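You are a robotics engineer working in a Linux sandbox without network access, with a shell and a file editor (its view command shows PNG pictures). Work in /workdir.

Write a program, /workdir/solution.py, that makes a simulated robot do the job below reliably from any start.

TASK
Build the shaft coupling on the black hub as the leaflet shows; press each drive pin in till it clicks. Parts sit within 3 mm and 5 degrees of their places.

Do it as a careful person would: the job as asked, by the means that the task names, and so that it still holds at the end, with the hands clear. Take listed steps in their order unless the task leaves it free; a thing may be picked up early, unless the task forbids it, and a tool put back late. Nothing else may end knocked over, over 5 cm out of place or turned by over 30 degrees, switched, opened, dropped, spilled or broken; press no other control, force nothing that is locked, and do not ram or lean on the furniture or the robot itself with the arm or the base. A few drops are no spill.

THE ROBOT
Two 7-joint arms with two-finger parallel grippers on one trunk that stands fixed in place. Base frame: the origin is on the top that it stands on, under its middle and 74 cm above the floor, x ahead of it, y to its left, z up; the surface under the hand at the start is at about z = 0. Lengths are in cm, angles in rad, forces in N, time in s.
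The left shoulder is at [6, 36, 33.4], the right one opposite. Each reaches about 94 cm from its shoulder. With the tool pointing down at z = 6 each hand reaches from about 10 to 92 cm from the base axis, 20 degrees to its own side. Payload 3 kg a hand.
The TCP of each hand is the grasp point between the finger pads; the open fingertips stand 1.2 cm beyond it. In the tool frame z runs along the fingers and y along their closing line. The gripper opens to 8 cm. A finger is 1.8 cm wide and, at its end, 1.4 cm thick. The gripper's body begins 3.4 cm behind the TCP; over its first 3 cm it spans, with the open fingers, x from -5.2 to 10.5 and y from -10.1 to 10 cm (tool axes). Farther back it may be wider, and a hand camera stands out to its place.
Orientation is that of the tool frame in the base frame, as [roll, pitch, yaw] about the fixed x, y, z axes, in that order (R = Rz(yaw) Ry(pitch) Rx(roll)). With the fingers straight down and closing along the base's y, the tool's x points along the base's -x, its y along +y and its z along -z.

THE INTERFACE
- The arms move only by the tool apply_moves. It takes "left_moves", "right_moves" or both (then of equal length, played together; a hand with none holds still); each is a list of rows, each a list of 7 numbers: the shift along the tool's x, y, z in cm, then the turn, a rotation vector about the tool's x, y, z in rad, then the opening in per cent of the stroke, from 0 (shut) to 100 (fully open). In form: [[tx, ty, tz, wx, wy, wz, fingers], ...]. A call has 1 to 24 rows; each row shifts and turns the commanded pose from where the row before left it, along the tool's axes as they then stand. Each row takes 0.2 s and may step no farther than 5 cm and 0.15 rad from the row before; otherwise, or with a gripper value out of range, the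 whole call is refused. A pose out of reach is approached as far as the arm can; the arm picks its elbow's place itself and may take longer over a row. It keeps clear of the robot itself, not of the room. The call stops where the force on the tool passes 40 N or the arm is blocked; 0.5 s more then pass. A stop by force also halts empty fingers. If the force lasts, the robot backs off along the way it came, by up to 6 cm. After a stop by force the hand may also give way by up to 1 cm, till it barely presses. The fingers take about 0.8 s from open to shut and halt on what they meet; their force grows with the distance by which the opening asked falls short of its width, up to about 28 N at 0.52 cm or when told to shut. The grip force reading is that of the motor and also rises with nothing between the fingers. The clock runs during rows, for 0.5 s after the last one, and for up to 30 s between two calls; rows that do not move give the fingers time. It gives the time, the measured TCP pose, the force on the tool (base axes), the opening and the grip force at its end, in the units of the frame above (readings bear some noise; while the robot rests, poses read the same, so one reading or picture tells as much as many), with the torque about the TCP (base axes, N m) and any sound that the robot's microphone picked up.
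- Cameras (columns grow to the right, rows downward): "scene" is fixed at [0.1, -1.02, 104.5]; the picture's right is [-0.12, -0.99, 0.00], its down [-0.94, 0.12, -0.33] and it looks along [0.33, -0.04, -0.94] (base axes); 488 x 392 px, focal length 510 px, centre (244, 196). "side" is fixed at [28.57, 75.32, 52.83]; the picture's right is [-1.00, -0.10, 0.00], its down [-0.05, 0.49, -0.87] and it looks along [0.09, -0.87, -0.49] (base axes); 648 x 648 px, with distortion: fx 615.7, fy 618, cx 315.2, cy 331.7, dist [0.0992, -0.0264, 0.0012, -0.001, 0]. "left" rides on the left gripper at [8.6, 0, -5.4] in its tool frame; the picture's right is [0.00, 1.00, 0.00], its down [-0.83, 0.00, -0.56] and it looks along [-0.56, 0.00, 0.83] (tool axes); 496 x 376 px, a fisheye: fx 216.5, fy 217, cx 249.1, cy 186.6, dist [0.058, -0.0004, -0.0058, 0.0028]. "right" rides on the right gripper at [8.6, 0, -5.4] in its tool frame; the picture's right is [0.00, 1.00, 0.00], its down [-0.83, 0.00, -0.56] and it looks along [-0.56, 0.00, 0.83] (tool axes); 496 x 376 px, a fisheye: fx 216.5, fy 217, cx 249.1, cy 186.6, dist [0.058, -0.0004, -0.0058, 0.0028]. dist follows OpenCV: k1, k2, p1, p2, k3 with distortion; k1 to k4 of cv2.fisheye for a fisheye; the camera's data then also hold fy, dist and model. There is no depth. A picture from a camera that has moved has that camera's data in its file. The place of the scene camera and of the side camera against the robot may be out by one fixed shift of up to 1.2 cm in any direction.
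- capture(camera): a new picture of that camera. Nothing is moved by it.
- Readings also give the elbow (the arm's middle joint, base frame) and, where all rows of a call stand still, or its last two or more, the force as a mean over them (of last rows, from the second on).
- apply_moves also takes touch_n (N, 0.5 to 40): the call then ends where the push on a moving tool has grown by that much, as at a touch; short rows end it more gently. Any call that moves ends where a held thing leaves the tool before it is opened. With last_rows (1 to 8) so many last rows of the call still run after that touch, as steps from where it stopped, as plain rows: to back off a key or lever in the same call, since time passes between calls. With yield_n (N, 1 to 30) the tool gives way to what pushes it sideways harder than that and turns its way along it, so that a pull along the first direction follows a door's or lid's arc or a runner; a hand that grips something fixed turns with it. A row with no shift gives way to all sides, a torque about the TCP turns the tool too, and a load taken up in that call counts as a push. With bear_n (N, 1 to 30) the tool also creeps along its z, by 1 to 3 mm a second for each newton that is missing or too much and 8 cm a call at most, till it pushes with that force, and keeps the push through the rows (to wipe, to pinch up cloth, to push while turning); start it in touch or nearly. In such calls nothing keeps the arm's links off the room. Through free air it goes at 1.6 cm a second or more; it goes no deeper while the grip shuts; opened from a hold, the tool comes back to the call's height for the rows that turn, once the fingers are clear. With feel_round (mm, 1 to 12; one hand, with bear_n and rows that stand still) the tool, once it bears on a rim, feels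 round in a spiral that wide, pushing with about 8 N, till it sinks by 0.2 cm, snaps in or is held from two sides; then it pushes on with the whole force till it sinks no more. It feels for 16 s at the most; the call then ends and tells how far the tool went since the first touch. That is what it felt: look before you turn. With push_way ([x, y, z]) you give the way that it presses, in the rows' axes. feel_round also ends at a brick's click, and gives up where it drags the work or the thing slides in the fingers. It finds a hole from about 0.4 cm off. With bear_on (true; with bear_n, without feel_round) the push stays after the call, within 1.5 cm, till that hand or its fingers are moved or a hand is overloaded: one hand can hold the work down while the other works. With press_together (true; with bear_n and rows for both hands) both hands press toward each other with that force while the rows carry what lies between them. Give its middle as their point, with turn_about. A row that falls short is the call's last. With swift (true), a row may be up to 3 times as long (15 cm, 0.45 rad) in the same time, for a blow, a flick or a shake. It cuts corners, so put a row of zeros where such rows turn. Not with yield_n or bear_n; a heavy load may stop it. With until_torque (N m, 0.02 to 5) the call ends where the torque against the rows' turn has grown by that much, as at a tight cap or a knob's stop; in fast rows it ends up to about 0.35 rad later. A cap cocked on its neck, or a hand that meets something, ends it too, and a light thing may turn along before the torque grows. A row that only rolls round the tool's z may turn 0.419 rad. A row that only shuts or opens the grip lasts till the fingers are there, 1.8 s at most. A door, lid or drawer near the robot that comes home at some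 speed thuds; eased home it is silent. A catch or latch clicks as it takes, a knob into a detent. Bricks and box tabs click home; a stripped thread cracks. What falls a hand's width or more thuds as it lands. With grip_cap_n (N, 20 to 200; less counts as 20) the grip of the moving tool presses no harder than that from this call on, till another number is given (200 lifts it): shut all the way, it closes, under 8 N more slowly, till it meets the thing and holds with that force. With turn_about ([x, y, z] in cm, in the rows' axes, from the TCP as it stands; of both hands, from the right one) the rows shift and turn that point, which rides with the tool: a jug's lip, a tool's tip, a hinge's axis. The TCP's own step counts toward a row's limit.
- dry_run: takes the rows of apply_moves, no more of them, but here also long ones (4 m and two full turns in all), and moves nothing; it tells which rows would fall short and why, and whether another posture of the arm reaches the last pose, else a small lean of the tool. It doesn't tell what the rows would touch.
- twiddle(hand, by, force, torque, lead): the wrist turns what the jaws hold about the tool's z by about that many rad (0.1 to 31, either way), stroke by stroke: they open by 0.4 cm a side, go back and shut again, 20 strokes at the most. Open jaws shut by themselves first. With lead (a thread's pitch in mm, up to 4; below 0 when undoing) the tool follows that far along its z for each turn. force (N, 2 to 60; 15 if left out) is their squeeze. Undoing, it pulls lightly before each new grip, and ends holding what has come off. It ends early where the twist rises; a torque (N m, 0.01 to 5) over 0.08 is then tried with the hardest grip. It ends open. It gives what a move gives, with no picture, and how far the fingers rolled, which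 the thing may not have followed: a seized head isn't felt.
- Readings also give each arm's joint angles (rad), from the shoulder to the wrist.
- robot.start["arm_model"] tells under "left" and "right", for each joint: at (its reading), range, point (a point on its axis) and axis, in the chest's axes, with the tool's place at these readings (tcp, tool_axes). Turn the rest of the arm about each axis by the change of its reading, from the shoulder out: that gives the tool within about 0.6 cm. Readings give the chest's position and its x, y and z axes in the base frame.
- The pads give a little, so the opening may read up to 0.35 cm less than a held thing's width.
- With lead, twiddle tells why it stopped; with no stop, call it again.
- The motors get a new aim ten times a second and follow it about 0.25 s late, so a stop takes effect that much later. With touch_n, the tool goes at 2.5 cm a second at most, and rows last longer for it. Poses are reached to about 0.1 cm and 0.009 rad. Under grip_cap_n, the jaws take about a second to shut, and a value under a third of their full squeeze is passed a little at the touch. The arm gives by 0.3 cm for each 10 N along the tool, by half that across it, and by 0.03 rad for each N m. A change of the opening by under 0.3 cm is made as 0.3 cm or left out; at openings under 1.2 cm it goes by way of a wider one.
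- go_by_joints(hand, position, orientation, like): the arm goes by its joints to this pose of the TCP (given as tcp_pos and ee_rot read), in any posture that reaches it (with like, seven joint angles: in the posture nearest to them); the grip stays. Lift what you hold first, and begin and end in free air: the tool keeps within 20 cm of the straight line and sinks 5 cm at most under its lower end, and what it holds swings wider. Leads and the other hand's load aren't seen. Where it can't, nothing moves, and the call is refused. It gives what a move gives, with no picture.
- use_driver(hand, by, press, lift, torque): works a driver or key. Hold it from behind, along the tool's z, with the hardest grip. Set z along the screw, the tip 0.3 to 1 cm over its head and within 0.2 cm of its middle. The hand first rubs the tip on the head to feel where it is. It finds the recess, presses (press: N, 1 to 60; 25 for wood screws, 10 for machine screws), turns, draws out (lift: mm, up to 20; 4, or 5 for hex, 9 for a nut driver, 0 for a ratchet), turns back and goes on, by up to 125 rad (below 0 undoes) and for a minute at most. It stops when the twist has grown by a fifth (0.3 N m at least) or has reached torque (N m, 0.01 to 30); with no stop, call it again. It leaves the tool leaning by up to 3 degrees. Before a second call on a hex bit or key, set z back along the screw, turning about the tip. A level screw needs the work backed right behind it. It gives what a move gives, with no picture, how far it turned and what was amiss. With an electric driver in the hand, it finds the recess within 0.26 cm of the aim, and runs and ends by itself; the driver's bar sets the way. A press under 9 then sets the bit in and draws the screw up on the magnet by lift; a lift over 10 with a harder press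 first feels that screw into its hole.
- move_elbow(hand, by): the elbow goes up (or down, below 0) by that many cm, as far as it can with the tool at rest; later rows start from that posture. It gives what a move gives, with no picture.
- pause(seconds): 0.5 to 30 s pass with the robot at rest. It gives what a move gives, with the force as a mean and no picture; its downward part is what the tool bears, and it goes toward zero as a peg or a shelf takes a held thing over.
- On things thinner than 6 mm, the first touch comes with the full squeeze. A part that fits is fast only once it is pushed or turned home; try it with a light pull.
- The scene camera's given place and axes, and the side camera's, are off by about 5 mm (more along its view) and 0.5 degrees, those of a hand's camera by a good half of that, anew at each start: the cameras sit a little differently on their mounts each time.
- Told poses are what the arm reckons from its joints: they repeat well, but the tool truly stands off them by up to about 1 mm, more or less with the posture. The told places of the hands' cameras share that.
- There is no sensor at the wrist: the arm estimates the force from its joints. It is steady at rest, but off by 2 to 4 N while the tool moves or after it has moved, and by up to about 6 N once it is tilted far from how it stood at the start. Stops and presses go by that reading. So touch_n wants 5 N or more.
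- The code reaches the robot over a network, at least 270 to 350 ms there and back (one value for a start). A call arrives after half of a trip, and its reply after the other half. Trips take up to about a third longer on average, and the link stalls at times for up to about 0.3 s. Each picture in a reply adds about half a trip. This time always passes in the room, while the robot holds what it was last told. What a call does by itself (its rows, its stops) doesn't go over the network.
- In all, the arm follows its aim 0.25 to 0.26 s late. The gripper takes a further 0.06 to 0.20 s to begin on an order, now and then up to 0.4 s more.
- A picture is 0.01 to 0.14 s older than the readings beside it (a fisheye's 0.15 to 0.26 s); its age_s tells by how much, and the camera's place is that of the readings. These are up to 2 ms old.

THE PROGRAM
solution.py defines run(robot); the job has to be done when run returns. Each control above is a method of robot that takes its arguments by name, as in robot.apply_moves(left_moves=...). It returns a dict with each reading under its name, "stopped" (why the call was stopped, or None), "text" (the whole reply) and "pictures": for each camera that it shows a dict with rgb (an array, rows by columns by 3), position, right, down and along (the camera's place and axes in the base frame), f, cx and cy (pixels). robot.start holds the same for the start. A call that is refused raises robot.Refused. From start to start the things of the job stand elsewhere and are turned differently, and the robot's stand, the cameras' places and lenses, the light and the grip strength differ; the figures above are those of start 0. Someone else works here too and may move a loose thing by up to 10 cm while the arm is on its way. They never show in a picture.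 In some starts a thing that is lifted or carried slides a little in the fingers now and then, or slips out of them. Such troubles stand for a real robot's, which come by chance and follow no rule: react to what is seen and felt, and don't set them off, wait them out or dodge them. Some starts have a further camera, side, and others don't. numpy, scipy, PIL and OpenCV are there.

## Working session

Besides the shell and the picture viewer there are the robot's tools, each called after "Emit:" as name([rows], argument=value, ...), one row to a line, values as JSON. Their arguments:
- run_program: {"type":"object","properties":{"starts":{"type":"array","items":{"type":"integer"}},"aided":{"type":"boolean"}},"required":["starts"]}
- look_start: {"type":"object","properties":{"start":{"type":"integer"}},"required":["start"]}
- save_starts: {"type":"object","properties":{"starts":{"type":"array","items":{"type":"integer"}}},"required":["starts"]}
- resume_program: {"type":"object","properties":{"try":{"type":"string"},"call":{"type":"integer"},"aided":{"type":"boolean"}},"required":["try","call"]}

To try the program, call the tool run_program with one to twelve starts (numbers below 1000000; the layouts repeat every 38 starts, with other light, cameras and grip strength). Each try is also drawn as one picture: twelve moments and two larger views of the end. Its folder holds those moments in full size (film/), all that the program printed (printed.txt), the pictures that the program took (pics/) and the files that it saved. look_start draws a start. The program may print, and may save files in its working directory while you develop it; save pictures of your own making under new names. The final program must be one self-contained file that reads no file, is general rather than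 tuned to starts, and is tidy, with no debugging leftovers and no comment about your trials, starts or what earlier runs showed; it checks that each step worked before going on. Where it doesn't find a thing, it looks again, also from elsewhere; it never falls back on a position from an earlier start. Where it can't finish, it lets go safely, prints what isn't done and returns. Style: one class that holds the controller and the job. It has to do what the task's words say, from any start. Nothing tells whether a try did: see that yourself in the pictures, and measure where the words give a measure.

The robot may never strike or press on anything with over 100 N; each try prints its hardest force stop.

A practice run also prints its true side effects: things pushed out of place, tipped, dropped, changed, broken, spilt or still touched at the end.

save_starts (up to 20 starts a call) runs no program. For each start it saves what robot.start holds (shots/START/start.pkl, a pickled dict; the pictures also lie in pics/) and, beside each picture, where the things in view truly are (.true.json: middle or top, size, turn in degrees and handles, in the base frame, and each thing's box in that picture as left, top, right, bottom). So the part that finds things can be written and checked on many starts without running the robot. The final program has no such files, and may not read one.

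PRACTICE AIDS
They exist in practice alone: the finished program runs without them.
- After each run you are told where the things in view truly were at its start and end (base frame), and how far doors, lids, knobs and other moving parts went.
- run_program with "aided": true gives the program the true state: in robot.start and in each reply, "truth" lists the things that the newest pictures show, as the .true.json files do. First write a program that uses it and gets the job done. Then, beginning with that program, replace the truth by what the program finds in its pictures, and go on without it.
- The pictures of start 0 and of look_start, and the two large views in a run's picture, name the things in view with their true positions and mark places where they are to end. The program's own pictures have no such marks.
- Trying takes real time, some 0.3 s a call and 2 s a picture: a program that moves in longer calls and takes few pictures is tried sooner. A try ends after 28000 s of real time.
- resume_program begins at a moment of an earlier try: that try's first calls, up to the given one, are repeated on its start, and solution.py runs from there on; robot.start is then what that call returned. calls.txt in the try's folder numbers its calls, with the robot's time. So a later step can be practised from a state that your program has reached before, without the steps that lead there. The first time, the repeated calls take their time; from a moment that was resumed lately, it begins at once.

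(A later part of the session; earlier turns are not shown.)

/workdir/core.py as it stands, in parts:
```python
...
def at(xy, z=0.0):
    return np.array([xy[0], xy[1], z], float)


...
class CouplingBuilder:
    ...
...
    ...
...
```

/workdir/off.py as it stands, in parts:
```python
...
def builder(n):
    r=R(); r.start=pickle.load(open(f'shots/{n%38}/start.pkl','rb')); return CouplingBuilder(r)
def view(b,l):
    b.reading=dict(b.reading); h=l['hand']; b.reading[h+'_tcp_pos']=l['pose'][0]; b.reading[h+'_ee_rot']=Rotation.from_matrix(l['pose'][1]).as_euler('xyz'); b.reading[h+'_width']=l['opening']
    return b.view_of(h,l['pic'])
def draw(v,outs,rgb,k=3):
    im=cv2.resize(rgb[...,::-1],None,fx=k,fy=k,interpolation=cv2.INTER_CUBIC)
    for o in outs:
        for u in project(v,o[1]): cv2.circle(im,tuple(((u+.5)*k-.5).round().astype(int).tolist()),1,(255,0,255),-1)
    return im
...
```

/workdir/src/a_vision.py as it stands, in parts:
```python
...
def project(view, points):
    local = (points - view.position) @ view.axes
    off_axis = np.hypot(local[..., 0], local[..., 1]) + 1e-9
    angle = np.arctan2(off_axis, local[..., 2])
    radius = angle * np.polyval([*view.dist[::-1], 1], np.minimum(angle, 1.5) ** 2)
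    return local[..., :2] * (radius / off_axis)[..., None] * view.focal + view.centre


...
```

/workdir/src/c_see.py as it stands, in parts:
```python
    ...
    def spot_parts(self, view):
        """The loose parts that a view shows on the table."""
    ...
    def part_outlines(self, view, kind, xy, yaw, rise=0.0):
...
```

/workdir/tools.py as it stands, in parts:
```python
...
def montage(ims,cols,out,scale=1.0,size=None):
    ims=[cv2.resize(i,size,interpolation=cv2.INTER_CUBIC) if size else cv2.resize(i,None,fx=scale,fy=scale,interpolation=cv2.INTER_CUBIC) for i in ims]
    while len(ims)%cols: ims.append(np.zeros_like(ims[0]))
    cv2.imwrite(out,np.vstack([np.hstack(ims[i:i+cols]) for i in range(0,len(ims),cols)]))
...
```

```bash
    def move(self, hand, position=None, axes=None, step=4.0, rest=0, **options):
        """Straight line to a pose; tells whether it ran through."""
        arm = self.arms[hand]
        start, turned = arm.aim
        position = start if position is None else np.asarray(position, float)
        axes = turned if axes is None else axes
        turn = Rotation.from_matrix(turned.T @ axes).as_rotvec()
        count = int(np.ceil(max(np.linalg.norm(position - start) / step, np.linalg.norm(turn) / 0.12, 1e-6)))
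        fingers = 100 * arm.opening / STROKE
        rows = []
        for _ in range(count):
            rows.append([*(turned.T @ (position - start) / count).tolist(), *(turn / count).tolist(), fingers])
            turned = turned @ Rotation.from_rotvec(turn / count).as_matrix()
        rows += [[0, 0, 0, 0, 0, 0, fingers]] * rest
        arm.aim = position, axes
        for first in range(0, len(rows), 24):
            if not self.take_reply(hand, self.robot.apply_moves(**{hand + "_moves": rows[first:first + 24]}, **options)):
                return False
        if "bear_n" in options:
            arm.aim = self.pose(hand)
        return True

    def rise_to(self, hand, z):
        position = self.arms[hand].aim[0]
        if position[2] < z and not self.move(hand, at(position, z), step=2.5):
            raise RuntimeError(f"the {hand} hand is caught on something")

    def set_fingers(self, hand, opening, **options):
        self.arms[hand].opening = float(np.clip(opening, 0, STROKE))
        self.move(hand, **options)
        return self.reading[hand + "_width"]

    def way_is_clear(self, hand, postures, blocks):
        path = np.concatenate([np.linspace(a, b, int(np.abs(b - a).max() / 0.05) + 3)
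                               for a, b in zip(postures, postures[1:])])
        position, axes, links = self.forward(hand, path)
        gap = np.minimum(gaps(placed(self.tool_balls(hand), position, axes), blocks), gaps(links[:, 2:], blocks))
        from_start, from_goal = (np.linalg.norm(position - position[k], axis=1) for k in (0, -1))
        wanted = np.minimum(3.0, np.minimum(gap[0] + 0.15 * from_start, gap[-1] + 0.15 * from_goal) - 0.3)
        return (gap >= wanted).all()

    def follow(self, hand, start, goal, splits=2):
        """One leg by the joints; a leg that the robot refuses is halved."""
        position, axes, _ = self.forward(hand, goal)
        try:
            reply = self.robot.go_by_joints(hand=hand, position=position.tolist(), like=goal.tolist(),
                                            orientation=Rotation.from_matrix(axes).as_euler("xyz").tolist())
        except self.robot.Refused:
            middle = (start + goal) / 2
            return (splits > 0 and self.follow(hand, start, middle, splits - 1)
                    and self.follow(hand, middle, goal, splits - 1))
        self.arms[hand].aim = position, axes
        if not self.take_reply(hand, reply):
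            raise RuntimeError(f"the {hand} arm was stopped on its way: {reply['stopped']}")
        return True

    def travel(self, hand, position, axes, alone=True):
        """Through free air to a pose, over higher points if the direct way is not clear."""
        if alone:
            self.park(OTHER[hand])
        goal, _ = self.easiest(hand, position, axes)
        blocks = self.obstacles() + self.other_arm(hand) + [block((0, 0), 0, half=(200, 200))]
        side = np.sign(self.arms[hand].shoulder[1])
        high_point, _ = self.easiest(hand, at((38, 18 * side), 40), downward(np.pi))
        refusals = 0
        for lift_here, lift_there, detour in ((0, 0, 0), (0, 6, 0), (6, 6, 0), (0, 14, 0), (14, 0, 0), (14, 14, 0),
                                              (0, 0, 1), (25, 25, 0), (14, 14, 1), (25, 25, 1)):
            if goal is None or refusals == 3:
                break
            start = self.joints(hand)
            here = self.pose(hand)
            route = [start]
            if lift_here:
                route.append(self.easiest(hand, here[0] + lift_here * UP, here[1], start)[0])
            if detour:
                route.append(high_point)
            if lift_there:
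                route.append(self.easiest(hand, position + lift_there * UP, axes, goal)[0])
            route = [q for q in route if q is not None] + [goal]
            if self.way_is_clear(hand, route, blocks):
                if all(self.follow(hand, a, b) for a, b in zip(route, route[1:])):
                    return
                refusals += 1
        self.arms[hand].bad_poses.append((position, axes))
        raise RuntimeError(f"the {hand} arm finds no way to {np.round(position)}")

    def park(self, hand):
        arm = self.arms[hand]
        if not arm.parked:
            side = np.sign(arm.shoulder[1])
            self.travel(hand, at(arm.shoulder + [34, 18 * side, 0], 42), downward(np.pi + 0.3 * side), alone=False)
            arm.parked = True
'''
open('/workdir/src/b_motion.py','w').write(s)

s=open('/workdir/src/a_vision.py').read()
s=s.replace('''    return Record(**{**vars(view), "position": position + axes @ fix[:3],
                     "axes": axes @ Rotation.from_rotvec(fix[3:]).as_matrix()})''','''    return changed(view, position=position + axes @ fix[:3], axes=axes @ Rotation.from_rotvec(fix[3:]).as_matrix())''')
s=s.replace('''def sample(image, pixels):
    pixels = np.asarray(pixels, np.float32)
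    flat = pixels if pixels.ndim == 3 else pixels.reshape(1, -1, 2)
    return cv2.remap(image, flat[..., 0], flat[..., 1], cv2.INTER_LINEAR).reshape(pixels.shape[:-1] + image.shape[2:])
''','''def masked(view, *shapes):
    """The view with what the shapes (tool-frame balls) hide blanked out."""
    hidden = np.zeros(view.image.shape[:2], np.uint8)
    for balls in shapes:
        pixels = project(view, placed(balls, *view.tool)[:, :3])
        cv2.fillConvexPoly(hidden, cv2.convexHull(pixels.round().astype(np.int32)), 1)
    return changed(view, image=np.where(cv2.dilate(hidden, np.ones((3, 3)))[..., None], np.float32("nan"), view.image))


def sample(view, pixels):
    """Red, green and blue at the pixels, as multiples of the table's; NaN where the view shows nothing."""
    pixels = np.asarray(pixels, np.float32)
    flat = pixels if pixels.ndim == 3 else pixels.reshape(1, -1, 2)
    values = cv2.remap(view.image, flat[..., 0], flat[..., 1], cv2.INTER_LINEAR, borderValue=(np.nan,) * 3)
    return np.moveaxis(values.reshape(pixels.shape[:-1] + (3,)), -1, 0)
''')
s=s.replace('''    warm, cool, light = np.moveaxis(sample(view.ratios, project(view, points)), -1, 0)
''','''    red, green, blue = sample(view, project(view, points))
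    warm, cool, light = np.log(red / green), np.log(blue / green), np.log(green)
''')
s=s.replace('''    return Record(table=(np.abs(warm) < 0.1) & (np.abs(cool) < 0.09) & (light > -2) & (light != 0),
''','''    return Record(shown=np.isfinite(green), table=(np.abs(warm) < 0.1) & (np.abs(cool) < 0.09) & (light > -2),
''')
s=s.replace('''def circle(centre, radius, count=32):
    outward = heading(np.arange(count) * 2 * np.pi / count)
    return centre + radius * outward, outward


''','')
s=s.replace('PIN_LENGTH','PIN.height').replace('PIN_RADIUS','PIN.radius')
i=s.index('def edge_near')
s=s[:i]+'''def ink(name, red, green, blue):
    """A quantity that is high on a material and low on what surrounds it."""
    if name == "grey":
        return np.clip(np.log(red * blue / green ** 2) / 0.36, 0, 1)
    return {"light": green, "shade": -green, "buffer": red - green, "collar": (red + green) / 2 - blue}[name]


def edge_near(view, points, outward, material, reach):
    """Where the ink falls off most steeply near each outline point."""
    pixels = project(view, points)
    ways = project(view, points + 0.02 * outward) - pixels
    ways /= np.linalg.norm(ways, axis=1, keepdims=True)
    steps = np.arange(-reach - 0.75, reach + 0.8, 0.25)
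    profile = ink(material, *sample(view, pixels[:, None] + steps[:, None] * ways[:, None]))
    fall = np.nan_to_num(profile[:, :-6] - profile[:, 6:])
    best = fall[:, 1:-1].argmax(1) + 1
    before, peak, after = (fall[np.arange(len(best)), best + k] for k in (-1, 0, 1))
    offset = steps[best + 3] + 0.125 * np.clip((before - after) / np.minimum(before - 2 * peak + after, -1e-6), -1, 1)
    shown = np.isfinite(profile[:, np.abs(steps) < 2.3]).all(1)
    return Record(pixels=pixels + offset[:, None] * ways, ways=ways, shown=shown,
                  found=shown & (peak > 0.15) & (peak >= np.maximum(before, after)))


def fit_edges(model, guess, spread, reaches=(5, 3, 2, 2)):
    """Fits model(x) -> [(view, points, outward, material)] to the edges in the pictures.

    Returns x and how well it fits, from 0 to 1."""
    x = guess = np.array(guess, float)
    for reach in reaches:
        edges = [edge_near(*outline, reach) for outline in model(x)]

        def misses(x):
            return np.concatenate([((project(view, points) - edge.pixels) * edge.ways).sum(1)[edge.found]
                                   for (view, points, _, _), edge in zip(model(x), edges)])

        x = least_squares(lambda x: np.r_[misses(x), 0.3 * (x - guess) / spread], x, x_scale=spread,
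                          loss="cauchy", f_scale=reach / 4, max_nfev=12).x
    shown = np.concatenate([edge.shown for edge in edges])
    return x, np.exp(-misses(x) ** 2).sum() / max(shown.sum(), 0.4 * len(shown))
'''
open('/workdir/src/a_vision.py','w').write(s)
EOF
cat > src/c_see.py <<'EOF'

    # ------------------------------------------------------------------ seeing

    def view_of(self, hand, picture):
        """A hand camera's picture with the hand blanked out; `bare` still shows what the hand holds."""
        arm = self.arms[hand]
        rgb = cv2.GaussianBlur(picture["rgb"].astype(np.float32), (0, 0), 0.6) + 4
        green = (rgb[..., 1] > 1.05 * np.maximum(rgb[..., 0], rgb[..., 2])) & (rgb[..., 1] > 30)
        if green.sum() > 3000:
            arm.table_colour = np.median(rgb[green], 0)
        axes = Rotation.from_matrix(np.transpose([picture[k] for k in ("right", "down", "along")])).as_matrix()
        view = Record(hand=hand, tool=self.pose(hand), told=(np.array(picture["position"], float), axes),
                      dist=np.array(picture["dist"]), image=(rgb / arm.table_colour).astype(np.float32),
                      focal=np.array([picture["f"], picture["fy"]]), centre=np.array([picture["cx"], picture["cy"]]))
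        palm = np.array([[x, y, z, 0] for x, z in ((2.6, -3.2), (4, -6)) for y in np.linspace(-11, 11, 7)])
        opening = self.reading[hand + "_width"]
        bare = masked(corrected(view, arm.lens_fix), palm, finger_balls(opening, [-1]), finger_balls(opening, [1]))
        return changed(masked(bare, load_balls(arm.load)) if arm.load else bare, bare=bare)

    def look(self, hand):
        return self.view_of(hand, self.robot.capture(camera=hand)["pictures"][hand])

    def look_at(self, hands, target, distance, tilt=0.0, azimuth=None):
        """Takes a picture of a point from above, as nearly from the wanted pose as the arms allow."""
        azimuths = AZIMUTHS + (azimuth or 0.0)
        for more_tilt, farther in ((0, 1), (0, 1.3), (0.3, 1.1), (0.3, 1.5), (0.6, 1.2), (0.6, 1.7), (-0.4, 1.5)):
            axes = downward(azimuths, tilt + more_tilt)
            aim = np.clip(tilt + more_tilt, 0.22, 0.6)
            positions = target - axes @ (LENS + distance * farther * np.array([-np.sin(aim), 0, np.cos(aim)]))
            options = []
            for hand in hands:
                costs = self.costs(hand, positions, axes, self.tool_balls(hand)[len(BODY):] + [0, 0, 0, 1],
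                                   self.obstacles(), rises=(0,))
                costs += (azimuth is not None) * 8 * np.abs(wrap(AZIMUTHS))
                options += [(cost + apart(self.arms[hand].shoulder, target) / 20, hand, k)
                            for k, cost in enumerate(costs) if np.isfinite(cost)]
            for _, hand, k in sorted(options)[:1]:
                self.travel(hand, positions[k], axes[k])
                return self.look(hand)
        raise RuntimeError(f"no hand can look at {np.round(target)}")

    def spot_discs(self, view, kind):
        """The black hub or the cover in a view, as a list of at most one part."""
        cell = 0.25
        points, seen = top_view(view, view.position, 1.1 * view.position[2] + 8, PARTS[kind].height, cell)
        mask = seen.dark if kind == "hub" else seen.pale
        r = np.hypot(*stencil(cell, 8.6))
        around = (r > 7.5) & (r < 8.5)
        score = (share(mask, ((r > 6.1) & (r < 6.7)) | ((r > 2.4) & (r < 3.1))) - share(mask, around)
                 - (share(seen.table, around) < 0.4))
        for i, j, _ in peaks(score, 0.55, 40):
            angles = np.arange(120) * np.pi / 60
            rings = points[i, j] + np.multiply.outer(BOLT_RADIUS + np.linspace(-0.7, 0.7, 5), heading(angles))
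            found = colours(view, rings)
            holes = found.shown & ~(found.dark if kind == "hub" else found.pale)
            sixfold = (holes * np.exp(6j * angles)).mean()
            if abs(sixfold) > 0.06:
                return [Record(kind=kind, xy=points[i, j, :2], yaw=np.angle(sixfold) / 6)]
        return []

    def spot_parts(self, view):
        """The loose parts that a view shows on the table."""
        cell = 0.125
        points, seen = top_view(view, view.position, 1.1 * view.position[2] + 3, 0.8, cell)
        x, y = stencil(cell, 3.4)
        r = np.hypot(x, y)
        parts = self.spot_discs(view, "cover")
        for kind, mask, margin in (("spacer", seen.pale, 0.5), ("collar", seen.collar, 0.45), ("buffer", seen.buffer, 0.8)):
            ring = PARTS[kind]
            wall = (r > ring.bore + 0.1) & (r < ring.radius - 0.05)
            around = (r > ring.radius + margin) & (r < ring.radius + margin + 0.5)
            score = share(mask, wall) - share(mask, around) - (share(seen.table, around) < 0.4)
            if kind == "spacer":
                score -= share(mask, r < 0.8)
            parts += [Record(kind=kind, xy=points[i, j, :2], yaw=0.0) for i, j, _ in peaks(score, 0.6, 2.2 / cell)]
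        scores, yaws = [], np.arange(12) * np.pi / 12
        for yaw in yaws:
            along, across = np.abs(x * np.cos(yaw) + y * np.sin(yaw)), np.abs(y * np.cos(yaw) - x * np.sin(yaw))
            outside = np.maximum(along - PIN.height / 2, across - 0.6)
            scores.append(share(seen.pale, outside < -0.05) - share(seen.pale, (outside > 0.25) & (outside < 0.8)))
        score = np.max(scores, 0) - (share(seen.table, (r > 2.4) & (r < 3.2)) < 0.4)
        for i, j, _ in peaks(score, 0.6, 1.6 / cell):
            pin = Record(kind="pin", xy=points[i, j, :2], yaw=yaws[np.argmax([s[i, j] for s in scores])])
            spine = points[i, j] + np.outer(np.linspace(-2, 2, 9), heading(pin.yaw))
            beside = [colours(view, spine + side * heading(pin.yaw + np.pi / 2)).pale.mean() for side in (-1.3, 1.3)]
            beyond = colours(view, points[i, j] + np.outer([-3.1, 3.1], heading(pin.yaw))).pale
            taken = any(apart(p.xy, pin.xy) < {"spacer": 2.7, "cover": 7.2}.get(p.kind, 0) for p in parts)
            if max(beside) < 0.5 and not beyond.all() and not taken:
                parts.append(pin)
        parts = [p for p in parts if p.kind == "cover" or self.in_sight(view, p.xy)]
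        return [p for p in (self.measure([view], p) for p in parts) if p.fit > 0.5]

    def in_sight(self, view, xy, z=0.8):
        """Whether a place on the table shows in the view, not too slantwise and not hidden."""
        point = at(xy, z)
        sight = view.position - point
        if apart(view.position, xy) > 1.25 * sight[2] or abs(xy[1]) > TABLE.side - 2:
            return False
        ray = point + np.outer(np.arange(0, 1, 0.5 / np.linalg.norm(sight)), sight)
        return (colours(view, circle(point, 2.0, 12)[0]).shown.all()
                and gaps(np.c_[ray, np.zeros(len(ray))], self.fixtures() + self.hub_blocks()) > -0.1)

    def note(self, view):
        """Brings the list of loose parts up to date with a view."""
        seen = self.spot_parts(view)
        for old in self.parts:
            new = self.nearest(seen, old.kind, old.xy, 99 if old.kind in ("cover", "spacer") else 1.8)
            if new:
                seen = [part for part in seen if part is not new]
                if new.range < old.range + 8 or apart(new.xy, old.xy) > 1.8:
                    if old.kind == "cover":
                        new.yaw = old.yaw + wrap(new.yaw - old.yaw, SIXTH)
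                    vars(old).update(vars(new))
                seen.append(old)
                continue
            patch = np.concatenate([circle(at(old.xy, 0.6), r * PARTS[old.kind].radius, 12)[0] for r in (0.4, 0.8)])
            if not (self.in_sight(view, old.xy) and colours(view, patch).table.mean() > 0.6):
                seen.append(changed(old, kind="unseen " + old.kind))
        self.parts = seen

    @staticmethod
    def nearest(parts, kind, xy, within):
        near = [part for part in parts if part.kind == kind and apart(part.xy, xy) < within]
        return min(near, key=lambda part: apart(part.xy, xy), default=None)

    def part_outlines(self, view, kind, xy, yaw, rise=0.0):
        shape = PARTS[kind]
        if kind == "pin":
            return [(view, *pin_outline(view, at(xy, PIN.radius + rise), heading(yaw)), "grey")]
        if kind == "hub":
            outlines = [(view, *outline(view, xy, 6.66, rise + FACE - 0.4, rise + FACE, 48), "grey")]
            for index in HOLES:
                outlines += self.stack_outlines(view, self.site(index, Record(xy=xy, yaw=yaw)), self.stacks[index], rise)
            return outlines
        if kind == "cover":
            outlines = [(view, *outline(view, xy, shape.radius, rise, rise + shape.height, 48), "grey")]
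            for index in HOLES:
                centre = at(self.site(index, Record(xy=xy, yaw=yaw)), rise + shape.height)
                outlines.append((view, *circle(centre, COVER_HOLE, 16), "shade"))
            return outlines
        return [(view, *outline(view, xy, shape.radius, rise, rise + shape.height), "grey" if kind == "spacer" else kind)]

    def stack_outlines(self, view, xy, stack, rise):
        """The edges of one of the hub's holes with what has been fitted there."""
        rim = at(xy, rise + FACE + 0.1)
        if not stack:
            return [(view, *circle(rim, 0.875, 16), "light"), (view, *circle(rim, 0.553, 16), "shade")]
        top = (view, *circle(at(xy, rise + PIN_TOP), 0.62, 16), "light")
        if stack[-1] == "pin":
            return [top, (view, *circle(rim, 0.875, 16), "light")]
        return [top] + self.part_outlines(view, stack[-1], xy, 0, rise + PARTS[stack[-1]].seat)

    def measure(self, views, part):
        """The part fitted to its edges in the views, and how far it lies off the reckoned height where they tell."""
        fits = []
        large = part.kind in ("hub", "cover")
        for yaw in (part.yaw, part.yaw + np.pi)[:1 + (part.kind == "pin" and len(views) == 1)]:
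            fits.append(fit_edges(lambda x: [o for v in views for o in self.part_outlines(v, part.kind, x[:2], *x[2:])],
                                  [*part.xy, yaw, 0], [0.5, 0.5, 0.2, 0.15 if len(views) > 1 or large else 0.001],
                                  (7, 4, 2.5, 2) if large else (4, 2.5, 2)))
        x, fit = max(fits, key=lambda f: f[1])
        return changed(part, xy=x[:2], yaw=x[2], rise=x[3], fit=fit, range=np.linalg.norm(views[0].position - at(x)))
EOF
python3 - <<'EOF'
s=open('/workdir/src/c_see.py').read()
i=s.index("    def note(self, view):"); j=s.index("    @staticmethod")
s=s[:i]+'''    def note(self, view):
        """Brings the list of loose parts up to date with a view."""
        seen, kept = self.spot_parts(view), []
        for old in self.parts:
            new = self.nearest(seen, old.kind, old.xy, 1.8)
            if new:
                seen = [part for part in seen if part is not new]
                if old.kind == "cover":
                    new.yaw = old.yaw + wrap(new.yaw - old.yaw, SIXTH)
                if new.range < old.range + 8:
                    vars(old).update(vars(new))
            patch = np.concatenate([circle(at(old.xy, 0.6), r * PARTS[old.kind].radius, 12)[0] for r in (0.4, 0.9)])
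            bare = self.in_sight(view, old.xy) and colours(view, patch).table.mean() > 0.6
            replaced = any(apart(p.xy, old.xy) < (1.2 if p.kind != old.kind else 2 * PARTS[p.kind].radius - 0.5) for p in seen)
            if new or not (bare or replaced):
                kept.append(old)
        self.parts = kept + seen

'''+s[j:]
open('/workdir/src/c_see.py','w').write(s)
EOF
cat > src/d_survey.py <<'EOF'

    # ------------------------------------------------------------------ the lie of the table

    def sweep(self, spots, height, enough=lambda: False):
        views = []
        for spot in spots:
            try:
                views.append(self.look_at(OTHER, at(spot), height, tilt=0.55))
            except RuntimeError:
                continue
            if self.hub:
                self.note(views[-1])
            if enough():
                break
        return views

    def survey(self):
        """Finds the hub, the fixtures and the parts, and calibrates both cameras on the hub."""
        for hand in OTHER:
            self.rise_to(hand, 40)
        views = self.sweep(SURVEY, 40)
        self.find_fixtures(views)
        self.find_hub(views)
        for view in views:
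            self.note(view)
        for hand in OTHER:
            self.calibrate(hand)
        self.parts = []
        views = [corrected(view, self.arms[view.hand].lens_fix) for view in views]
        self.find_fixtures(views)
        for view in views:
            self.note(view)

    def find_fixtures(self, views):
        """The leaflet is the large patch where no view shows the table; the rack is the wood."""
        cell = 0.25
        grids = [[top_view(view, (0, 0), 100, z, cell) for view in views] for z in (0, RACK_TOP)]
        points = grids[0][0][0][..., :2]
        covered = ~np.any([seen.table for _, seen in grids[0]], 0)
        wood = np.sum([seen.wood for _, seen in grids[1]], 0) > 0.5 * np.sum([seen.shown for _, seen in grids[1]], 0)
        rack = largest_patch(wood & (points[..., 0] < 50), 3)
        if rack.sum() * cell ** 2 > 30:
            centre, sides, angle = cv2.minAreaRect(points[rack].astype(np.float32))
            half, yaw = (np.sort(sides) + cell) / 2, np.radians(angle + 90 * (sides[0] > sides[1]))
            self.rack = [block(centre, RACK_TOP, half=half, yaw=yaw),
                         block(centre, 0.8, half=(0.9, half[1] + 1.7), yaw=yaw)]
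        for view in views:
            for cover in self.spot_discs(view, "cover"):
                covered &= np.linalg.norm(points - cover.xy, axis=-1) > PARTS["cover"].radius + 0.5
        leaflet = largest_patch(covered & (np.abs(points[..., 0] - 58) < 14) & (np.abs(points[..., 1]) < 55), 25)
        if leaflet.sum() * cell ** 2 > 100:
            (front, right), left = points[leaflet].min(0), points[leaflet][:, 1].max()
            self.leaflet = block((front + 20, (left + right) / 2), LEAFLET_TOP, half=(20, (left - right) / 2 + 0.5),
                                 lean=LEAFLET_LEAN)

    def find_hub(self, views):
        """Takes the hub from the view that shows it best; looks again from other places if none does."""
        for spots in ([], SURVEY, SEARCH):
            views = views + self.sweep(spots, 36)
            found = [self.measure([view], hub) for view in views for hub in self.spot_discs(view, "hub")]
            found = [hub for hub in found if hub.fit > 0.35]
            if found:
                hub = min(found, key=lambda hub: hub.range)
                self.hub = changed(hub, yaw=self.hub.yaw + wrap(hub.yaw - self.hub.yaw, SIXTH)) if self.hub else hub
                return
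        raise RuntimeError("the black hub is nowhere to be seen")

    def look_at_hub(self, hand, azimuth=None, distance=15, tilt=0.0):
        """Measures the hub afresh with one hand's camera, and follows it if it has been moved."""
        for _ in range(4):
            view = self.look_at([hand], at(self.hub.xy, FACE), distance, tilt, azimuth)
            guesses = [self.hub] + [changed(hub, yaw=self.hub.yaw + wrap(hub.yaw - self.hub.yaw, SIXTH))
                                    for hub in self.spot_discs(view, "hub") if apart(hub.xy, self.hub.xy) > 0.3]
            hub = max((self.measure([view], guess) for guess in guesses), key=lambda hub: hub.fit)
            if hub.fit < 0.4:
                self.find_hub([self.look_at([hand], at(self.hub.xy), 36, 0.55)])
                continue
            moved, self.hub = apart(hub.xy, self.hub.xy), hub
            if moved < 1.0:
                return view
        raise RuntimeError("the black hub cannot be made out")

    def calibrate(self, hand):
        """Finds how the camera truly sits on its hand, from pictures of the hub from several sides."""
        for _ in range(3):
            views = [self.look_at_hub(hand, distance=24, tilt=0.5)]
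            first = azimuth_of(views[0].tool[1])
            views += [self.look_at_hub(hand, first + turn, distance) for turn, distance in ((1.4, 16), (0, 14), (-1.4, 16))]
            x, fit = fit_edges(lambda x: [o for v in views for o in self.part_outlines(corrected(v, x[4:]), "hub", x[:2], *x[2:4])],
                               [*self.hub.xy, self.hub.yaw, 0, *np.zeros(6)],
                               [0.5, 0.5, 0.1, 0.03, 0.3, 0.3, 0.3, 0.005, 0.005, 0.005], (8, 5, 3, 2, 2))
            if fit > 0.7:
                self.arms[hand].lens_fix = x[4:]
                self.hub = changed(self.hub, xy=x[:2], yaw=x[2], rise=x[3])
                return
        raise RuntimeError(f"the {hand} camera cannot be calibrated")
EOF
python3 - <<'EOF'
s=open('/workdir/src/a_head.py').read()
s=s.replace('''TABLE = Record(near=-5.0, far=79.0, side=62.0)
''','''TABLE = Record(near=-5.0, far=79.0, side=62.0)
SURVEY = [(45, -14), (58, -40), (30, -42), (20, -14), (20, 14), (45, 14), (58, 40), (30, 42)]
SEARCH = [(x, y * side) for side in (-1, 1) for x, y in ((34, 8), (14, 8), (2, 18), (24, 26), (44, 28), (66, 34),
                                                          (66, 52), (44, 52), (22, 54))]
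''')
open('/workdir/src/a_head.py','w').write(s)
s=open('/workdir/src/a_vision.py').read()
s=s.replace('''def outline(view''','''def largest_patch(mask, cells):
    """The largest connected part of a mask that is at least so many cells wide."""
    wide = cv2.morphologyEx(mask.astype(np.uint8), cv2.MORPH_OPEN, np.ones((cells, cells)))
    labels = cv2.connectedComponents(wide)[1]
    return labels == 1 + np.bincount(labels.ravel(), minlength=2)[1:].argmax()


def outline(view''')
open('/workdir/src/a_vision.py','w').write(s)
EOF
./build.sh; cat > t.py <<'EOF'
from off import *
ims=[]
for n in (10,2,3,9):
    b=builder(n); L=pickle.load(open(f'runs/010_start{n}/log.pkl','rb'))
    T={(t['name'],*t['centre']):t for l in L for t in l['truth']}.values()
    V=[view(b,l) for l in L if l['tag']!='hub']; t0=time.time()
    b.find_fixtures(V); b.find_hub(V); t1=time.time()
    for v in V: b.note(v)
    print(n,len(V),collections.Counter(p.kind for p in b.parts),b.hub.xy,round(b.hub.fit,2),np.round(b.leaflet,1),np.round(b.rack[0],2),t1-t0,time.time()-t1)
    ims.append(mosaic(b,V))
montage(ims,2,'v/a.png',1.0)
EOF
cat >> off.py <<'EOF'
def mosaic(b,V,z=0,cell=1/6):
    x,y=np.meshgrid(np.arange(80,-5,-cell),np.arange(62,-62,-cell),indexing='ij'); P=np.dstack([x,y,0*x+z]); best=np.full(x.shape,1e9); im=np.zeros(P.shape)
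    for v in V:
        c=np.moveaxis(sample(v,project(v,P)),0,-1); d=np.linalg.norm(P-v.position,axis=-1); d[~np.isfinite(c[...,0])]=1e9
        m=d<best; best[m]=d[m]; im[m]=c[m]
    im=np.clip(im*[80,98,83],0,255).astype(np.uint8)[...,::-1].copy()
    for k in b.obstacles():
        g=gaps(np.c_[P.reshape(-1,3)+[0,0,.1],np.zeros(x.size)][:,None],[k]).reshape(x.shape)
        cs,_=cv2.findContours((g<0).astype(np.uint8),cv2.RETR_LIST,cv2.CHAIN_APPROX_NONE); cv2.drawContours(im,cs,-1,(255,0,255),1)
    return im
EOF
time python3 t.py
```

```text
10 7 Counter({'collar': 6, 'buffer': 6, 'pin': 6, 'cover': 1, 'spacer': 1}) [33.366 -0.327] 0.79 [78.   2.4  0.  20.  21.4  0.  -9.  27.   0.5] [35.38 22.75  3.14  4.25  7.38  0.   -9.    2.    0.  ] 1.4419584274291992 8.632684707641602
2 8 Counter({'pin': 9, 'collar': 6, 'buffer': 6, 'cover': 1, 'spacer': 1}) [31.384 -9.142] 0.63 [77.5 -8.2  0.  20.  21.2  0.  -9.  27.   0.5] [35.   12.75  3.14  4.38  6.88  0.   -9.    2.    0.  ] 1.6239924430847168 9.508590936660767
3 9 Counter({'buffer': 6, 'collar': 6, 'pin': 5, 'cover': 1, 'spacer': 1}) [15.157  1.851] 0.78 [78.   2.   0.  20.  21.8  0.  -9.  27.   0.5] [35.38 23.    3.14  4.25  6.88  0.   -9.    2.    0.  ] 1.4776389598846436 9.399331092834473
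9 9 Counter({'pin': 7, 'collar': 6, 'buffer': 6, 'cover': 1, 'spacer': 1}) [16.69  19.533] 0.64 [77.   1.9  0.  20.  21.6  0.  -9.  27.   0.5] [35.09 22.37  0.03  4.21  7.78  0.   -9.    2.    0.  ] 1.3352818489074707 10.348146915435791
real	0m54.687s
user	0m52.892s
sys	0m0.639s
```

View /workdir/v/a.png

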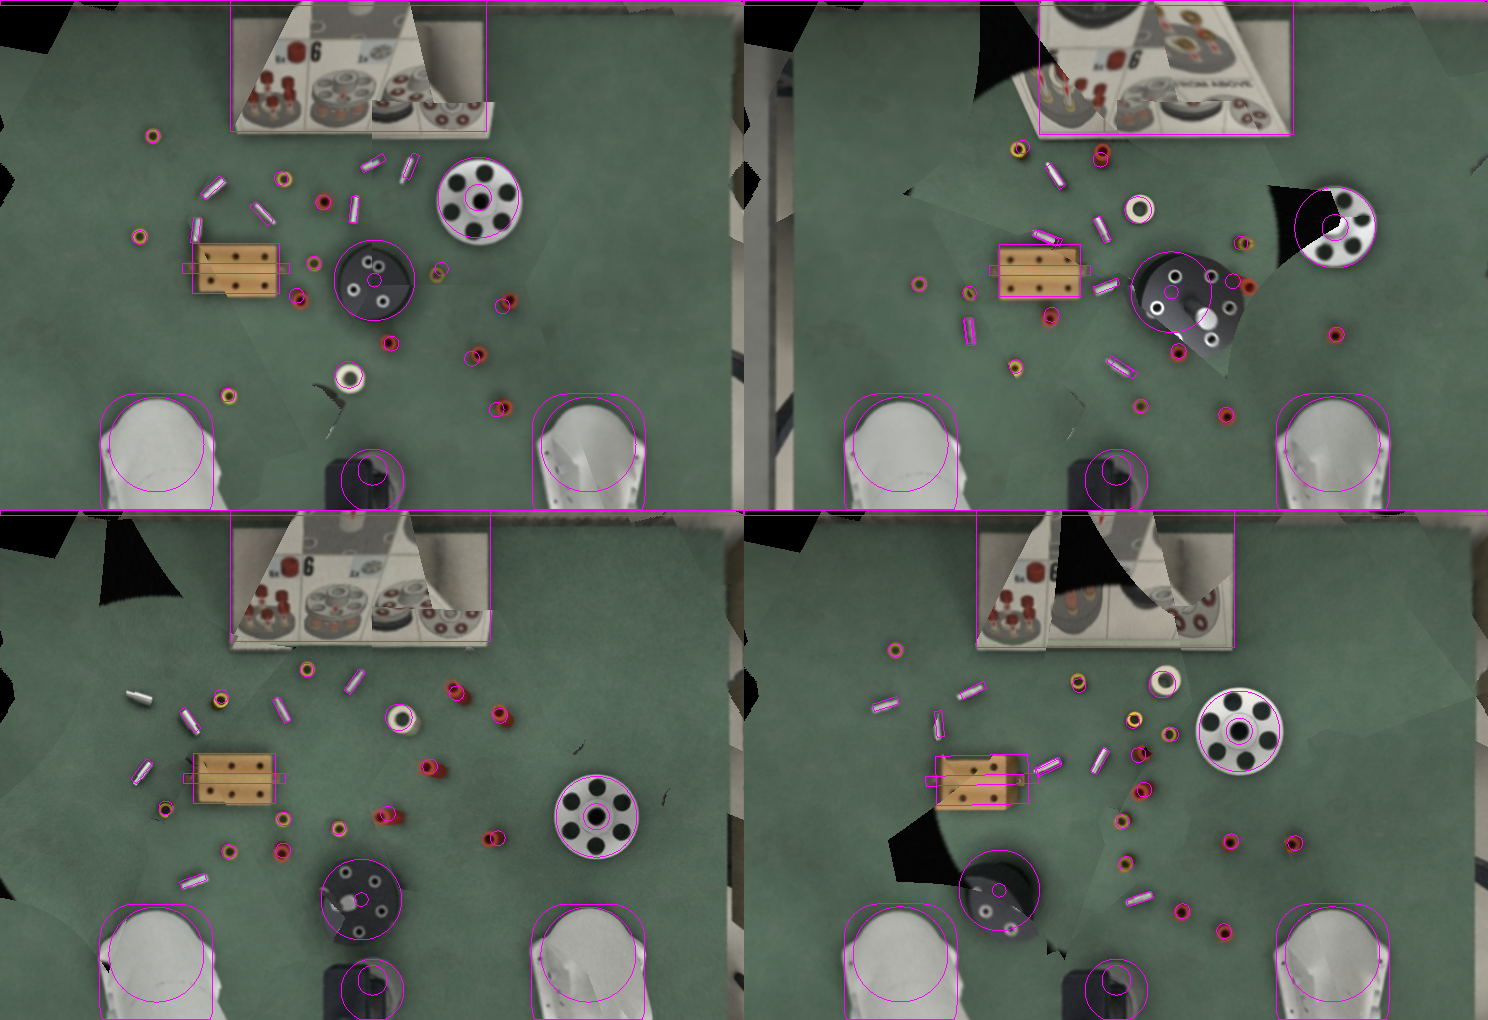

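```bash
cd /workdir; cat > t.py <<'EOF'
from off import *
for n in (2,3,9):
    b=builder(n); L=pickle.load(open(f'runs/010_start{n}/log.pkl','rb'))
    V=[view(b,l) for l in L if l['tag']!='hub']; t0=time.time()
    b.find_fixtures(V); b.find_hub(V); t1=time.time()
    for v in V:
        print(n,v.hand,v.position.round(),[(*p.xy.round(1).tolist(),round(p.fit,2)) for p in b.spot_parts(v) if p.kind=='pin'])
EOF
python3 t.py | sed 's/np.float64//g'
```

```text
2 right [ 20. -14.  40.] [(18.8, -0.4, (0.92))]
2 right [ 45. -14.  40.] [(50.7, 10.3, (0.91)), (41.7, 2.5, (0.88)), (32.4, 1.8, (0.83)), (19.1, -0.6, (0.95)), (40.4, 11.9, (0.81)), (24.9, 24.5, (0.9))]
2 right [ 58. -40.  40.] []
2 right [ 30. -42.  40.] [(18.9, -0.7, (0.91)), (41.6, 2.5, (0.88)), (32.3, 1.4, (0.62))]
2 right [45. 14. 40.] [(50.6, 10.2, (0.86)), (19.1, -0.6, (0.92)), (32.4, 1.7, (0.78)), (41.8, 2.6, (0.93)), (40.5, 11.8, (0.83))]
2 left [58. 40. 40.] [(50.7, 9.7, (0.91)), (40.5, 11.4, (0.85)), (24.6, 24.6, (0.87)), (40.4, 11.2, (0.8)), (24.6, 24.6, (0.87))]
2 left [30. 42. 40.] [(18.7, -1.1, (0.96)), (40.8, 11.2, (0.88)), (51.3, 9.5, (0.82)), (32.6, 0.7, (0.93)), (42.0, 1.8, (0.95)), (25.0, 24.5, (0.92)), (18.6, -1.3, (0.85))]
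2 right [42.  2. 15.] [(41.8, 2.4, (0.52))]
3 right [ 20. -14.  40.] []
3 right [ 45. -14.  40.] [(44.6, 29.6, (0.94)), (46.5, 14.5, (0.83)), (51.0, 2.4, (0.89))]
3 right [ 58. -40.  40.] []
3 right [ 30. -42.  40.] [(50.7, 2.0, (0.96))]
3 right [45. 14. 40.] [(46.7, 15.1, (0.91)), (51.4, 3.0, (0.8))]
3 left [58. 40. 40.] [(48.8, 38.9, (0.85)), (46.4, 15.0, (0.93)), (51.4, 2.5, (0.94)), (35.9, 38.5, (0.94)), (44.5, 30.3, (0.91)), (17.7, 30.0, (0.96))]
3 left [30. 42. 40.] [(47.0, 14.9, (0.95)), (49.4, 39.0, (0.91)), (45.1, 30.4, (0.91)), (18.3, 29.9, (0.93)), (51.9, 2.4, (0.88)), (36.6, 38.5, (0.88))]
3 right [ 29. -37.  22.] []
3 right [36. 38. 15.] []
9 right [ 20. -14.  40.] [(15.3, -3.9, (0.95))]
9 right [ 45. -14.  40.] [(15.7, -4.1, (0.85)), (38.2, 3.2, (0.86)), (37.4, 11.8, (0.8)), (50.0, 24.4, (0.88)), (44.4, 29.8, (0.92))]
9 right [ 58. -40.  40.] []
9 right [ 30. -42.  40.] [(15.6, -3.9, (0.83)), (38.4, 3.1, (0.97))]
9 right [45. 14. 40.] [(15.2, -4.2, (0.95)), (37.9, 3.1, (0.93)), (37.1, 11.4, (0.93)), (49.6, 24.2, (0.91)), (44.0, 29.6, (0.77))]
9 left [58. 40. 40.] [(47.6, 38.6, (0.9)), (49.9, 24.0, (0.93)), (44.2, 29.5, (0.89)), (37.5, 11.4, (0.91))]
9 left [30. 42. 40.] [(47.8, 38.5, (0.9)), (37.5, 11.3, (0.86)), (38.3, 3.1, (0.9)), (50.0, 23.8, (0.91)), (44.4, 29.5, (0.89)), (15.7, -4.1, (0.88)), (37.5, 11.3, (0.87))]
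9 left [ 43. -20.  22.] [(37.9, 2.8, (0.65))]
9 left [38.  3. 15.] [(38.2, 2.7, (0.57))]
```

```bash
cd /workdir; cat > t.py <<'EOF'
from off import *
ims=[]
for n in (2,3,9,10):
    b=builder(n); L=pickle.load(open(f'runs/010_start{n}/log.pkl','rb'))
    V=[view(b,l) for l in L]; b.find_fixtures([v for v,l in zip(V,L) if l['tag']!='hub']); b.find_hub(V)
    for v,l in zip(V,L):
        if v.position[2]>23: continue
        for p in b.spot_parts(v):
            if p.range<21 and p.kind in('pin','buffer','collar','spacer'):
                o=b.part_outlines(v,p.kind,p.xy,p.yaw); im=draw(v,o,l['pic']['rgb'],4); u=(project(v,at(p.xy,.7))*4).astype(int)
                c=cv2.getRectSubPix(im,(300,300),tuple(u.astype(float))); cv2.putText(c,f'{n} {p.fit:.2f} {p.range:.0f}',(5,20),0,.6,(255,255,0),1); ims.append(c)
print(len(ims)); montage(ims[:20],5,'v/a.png',1.0)
EOF
python3 t.py
```

```text
5
```

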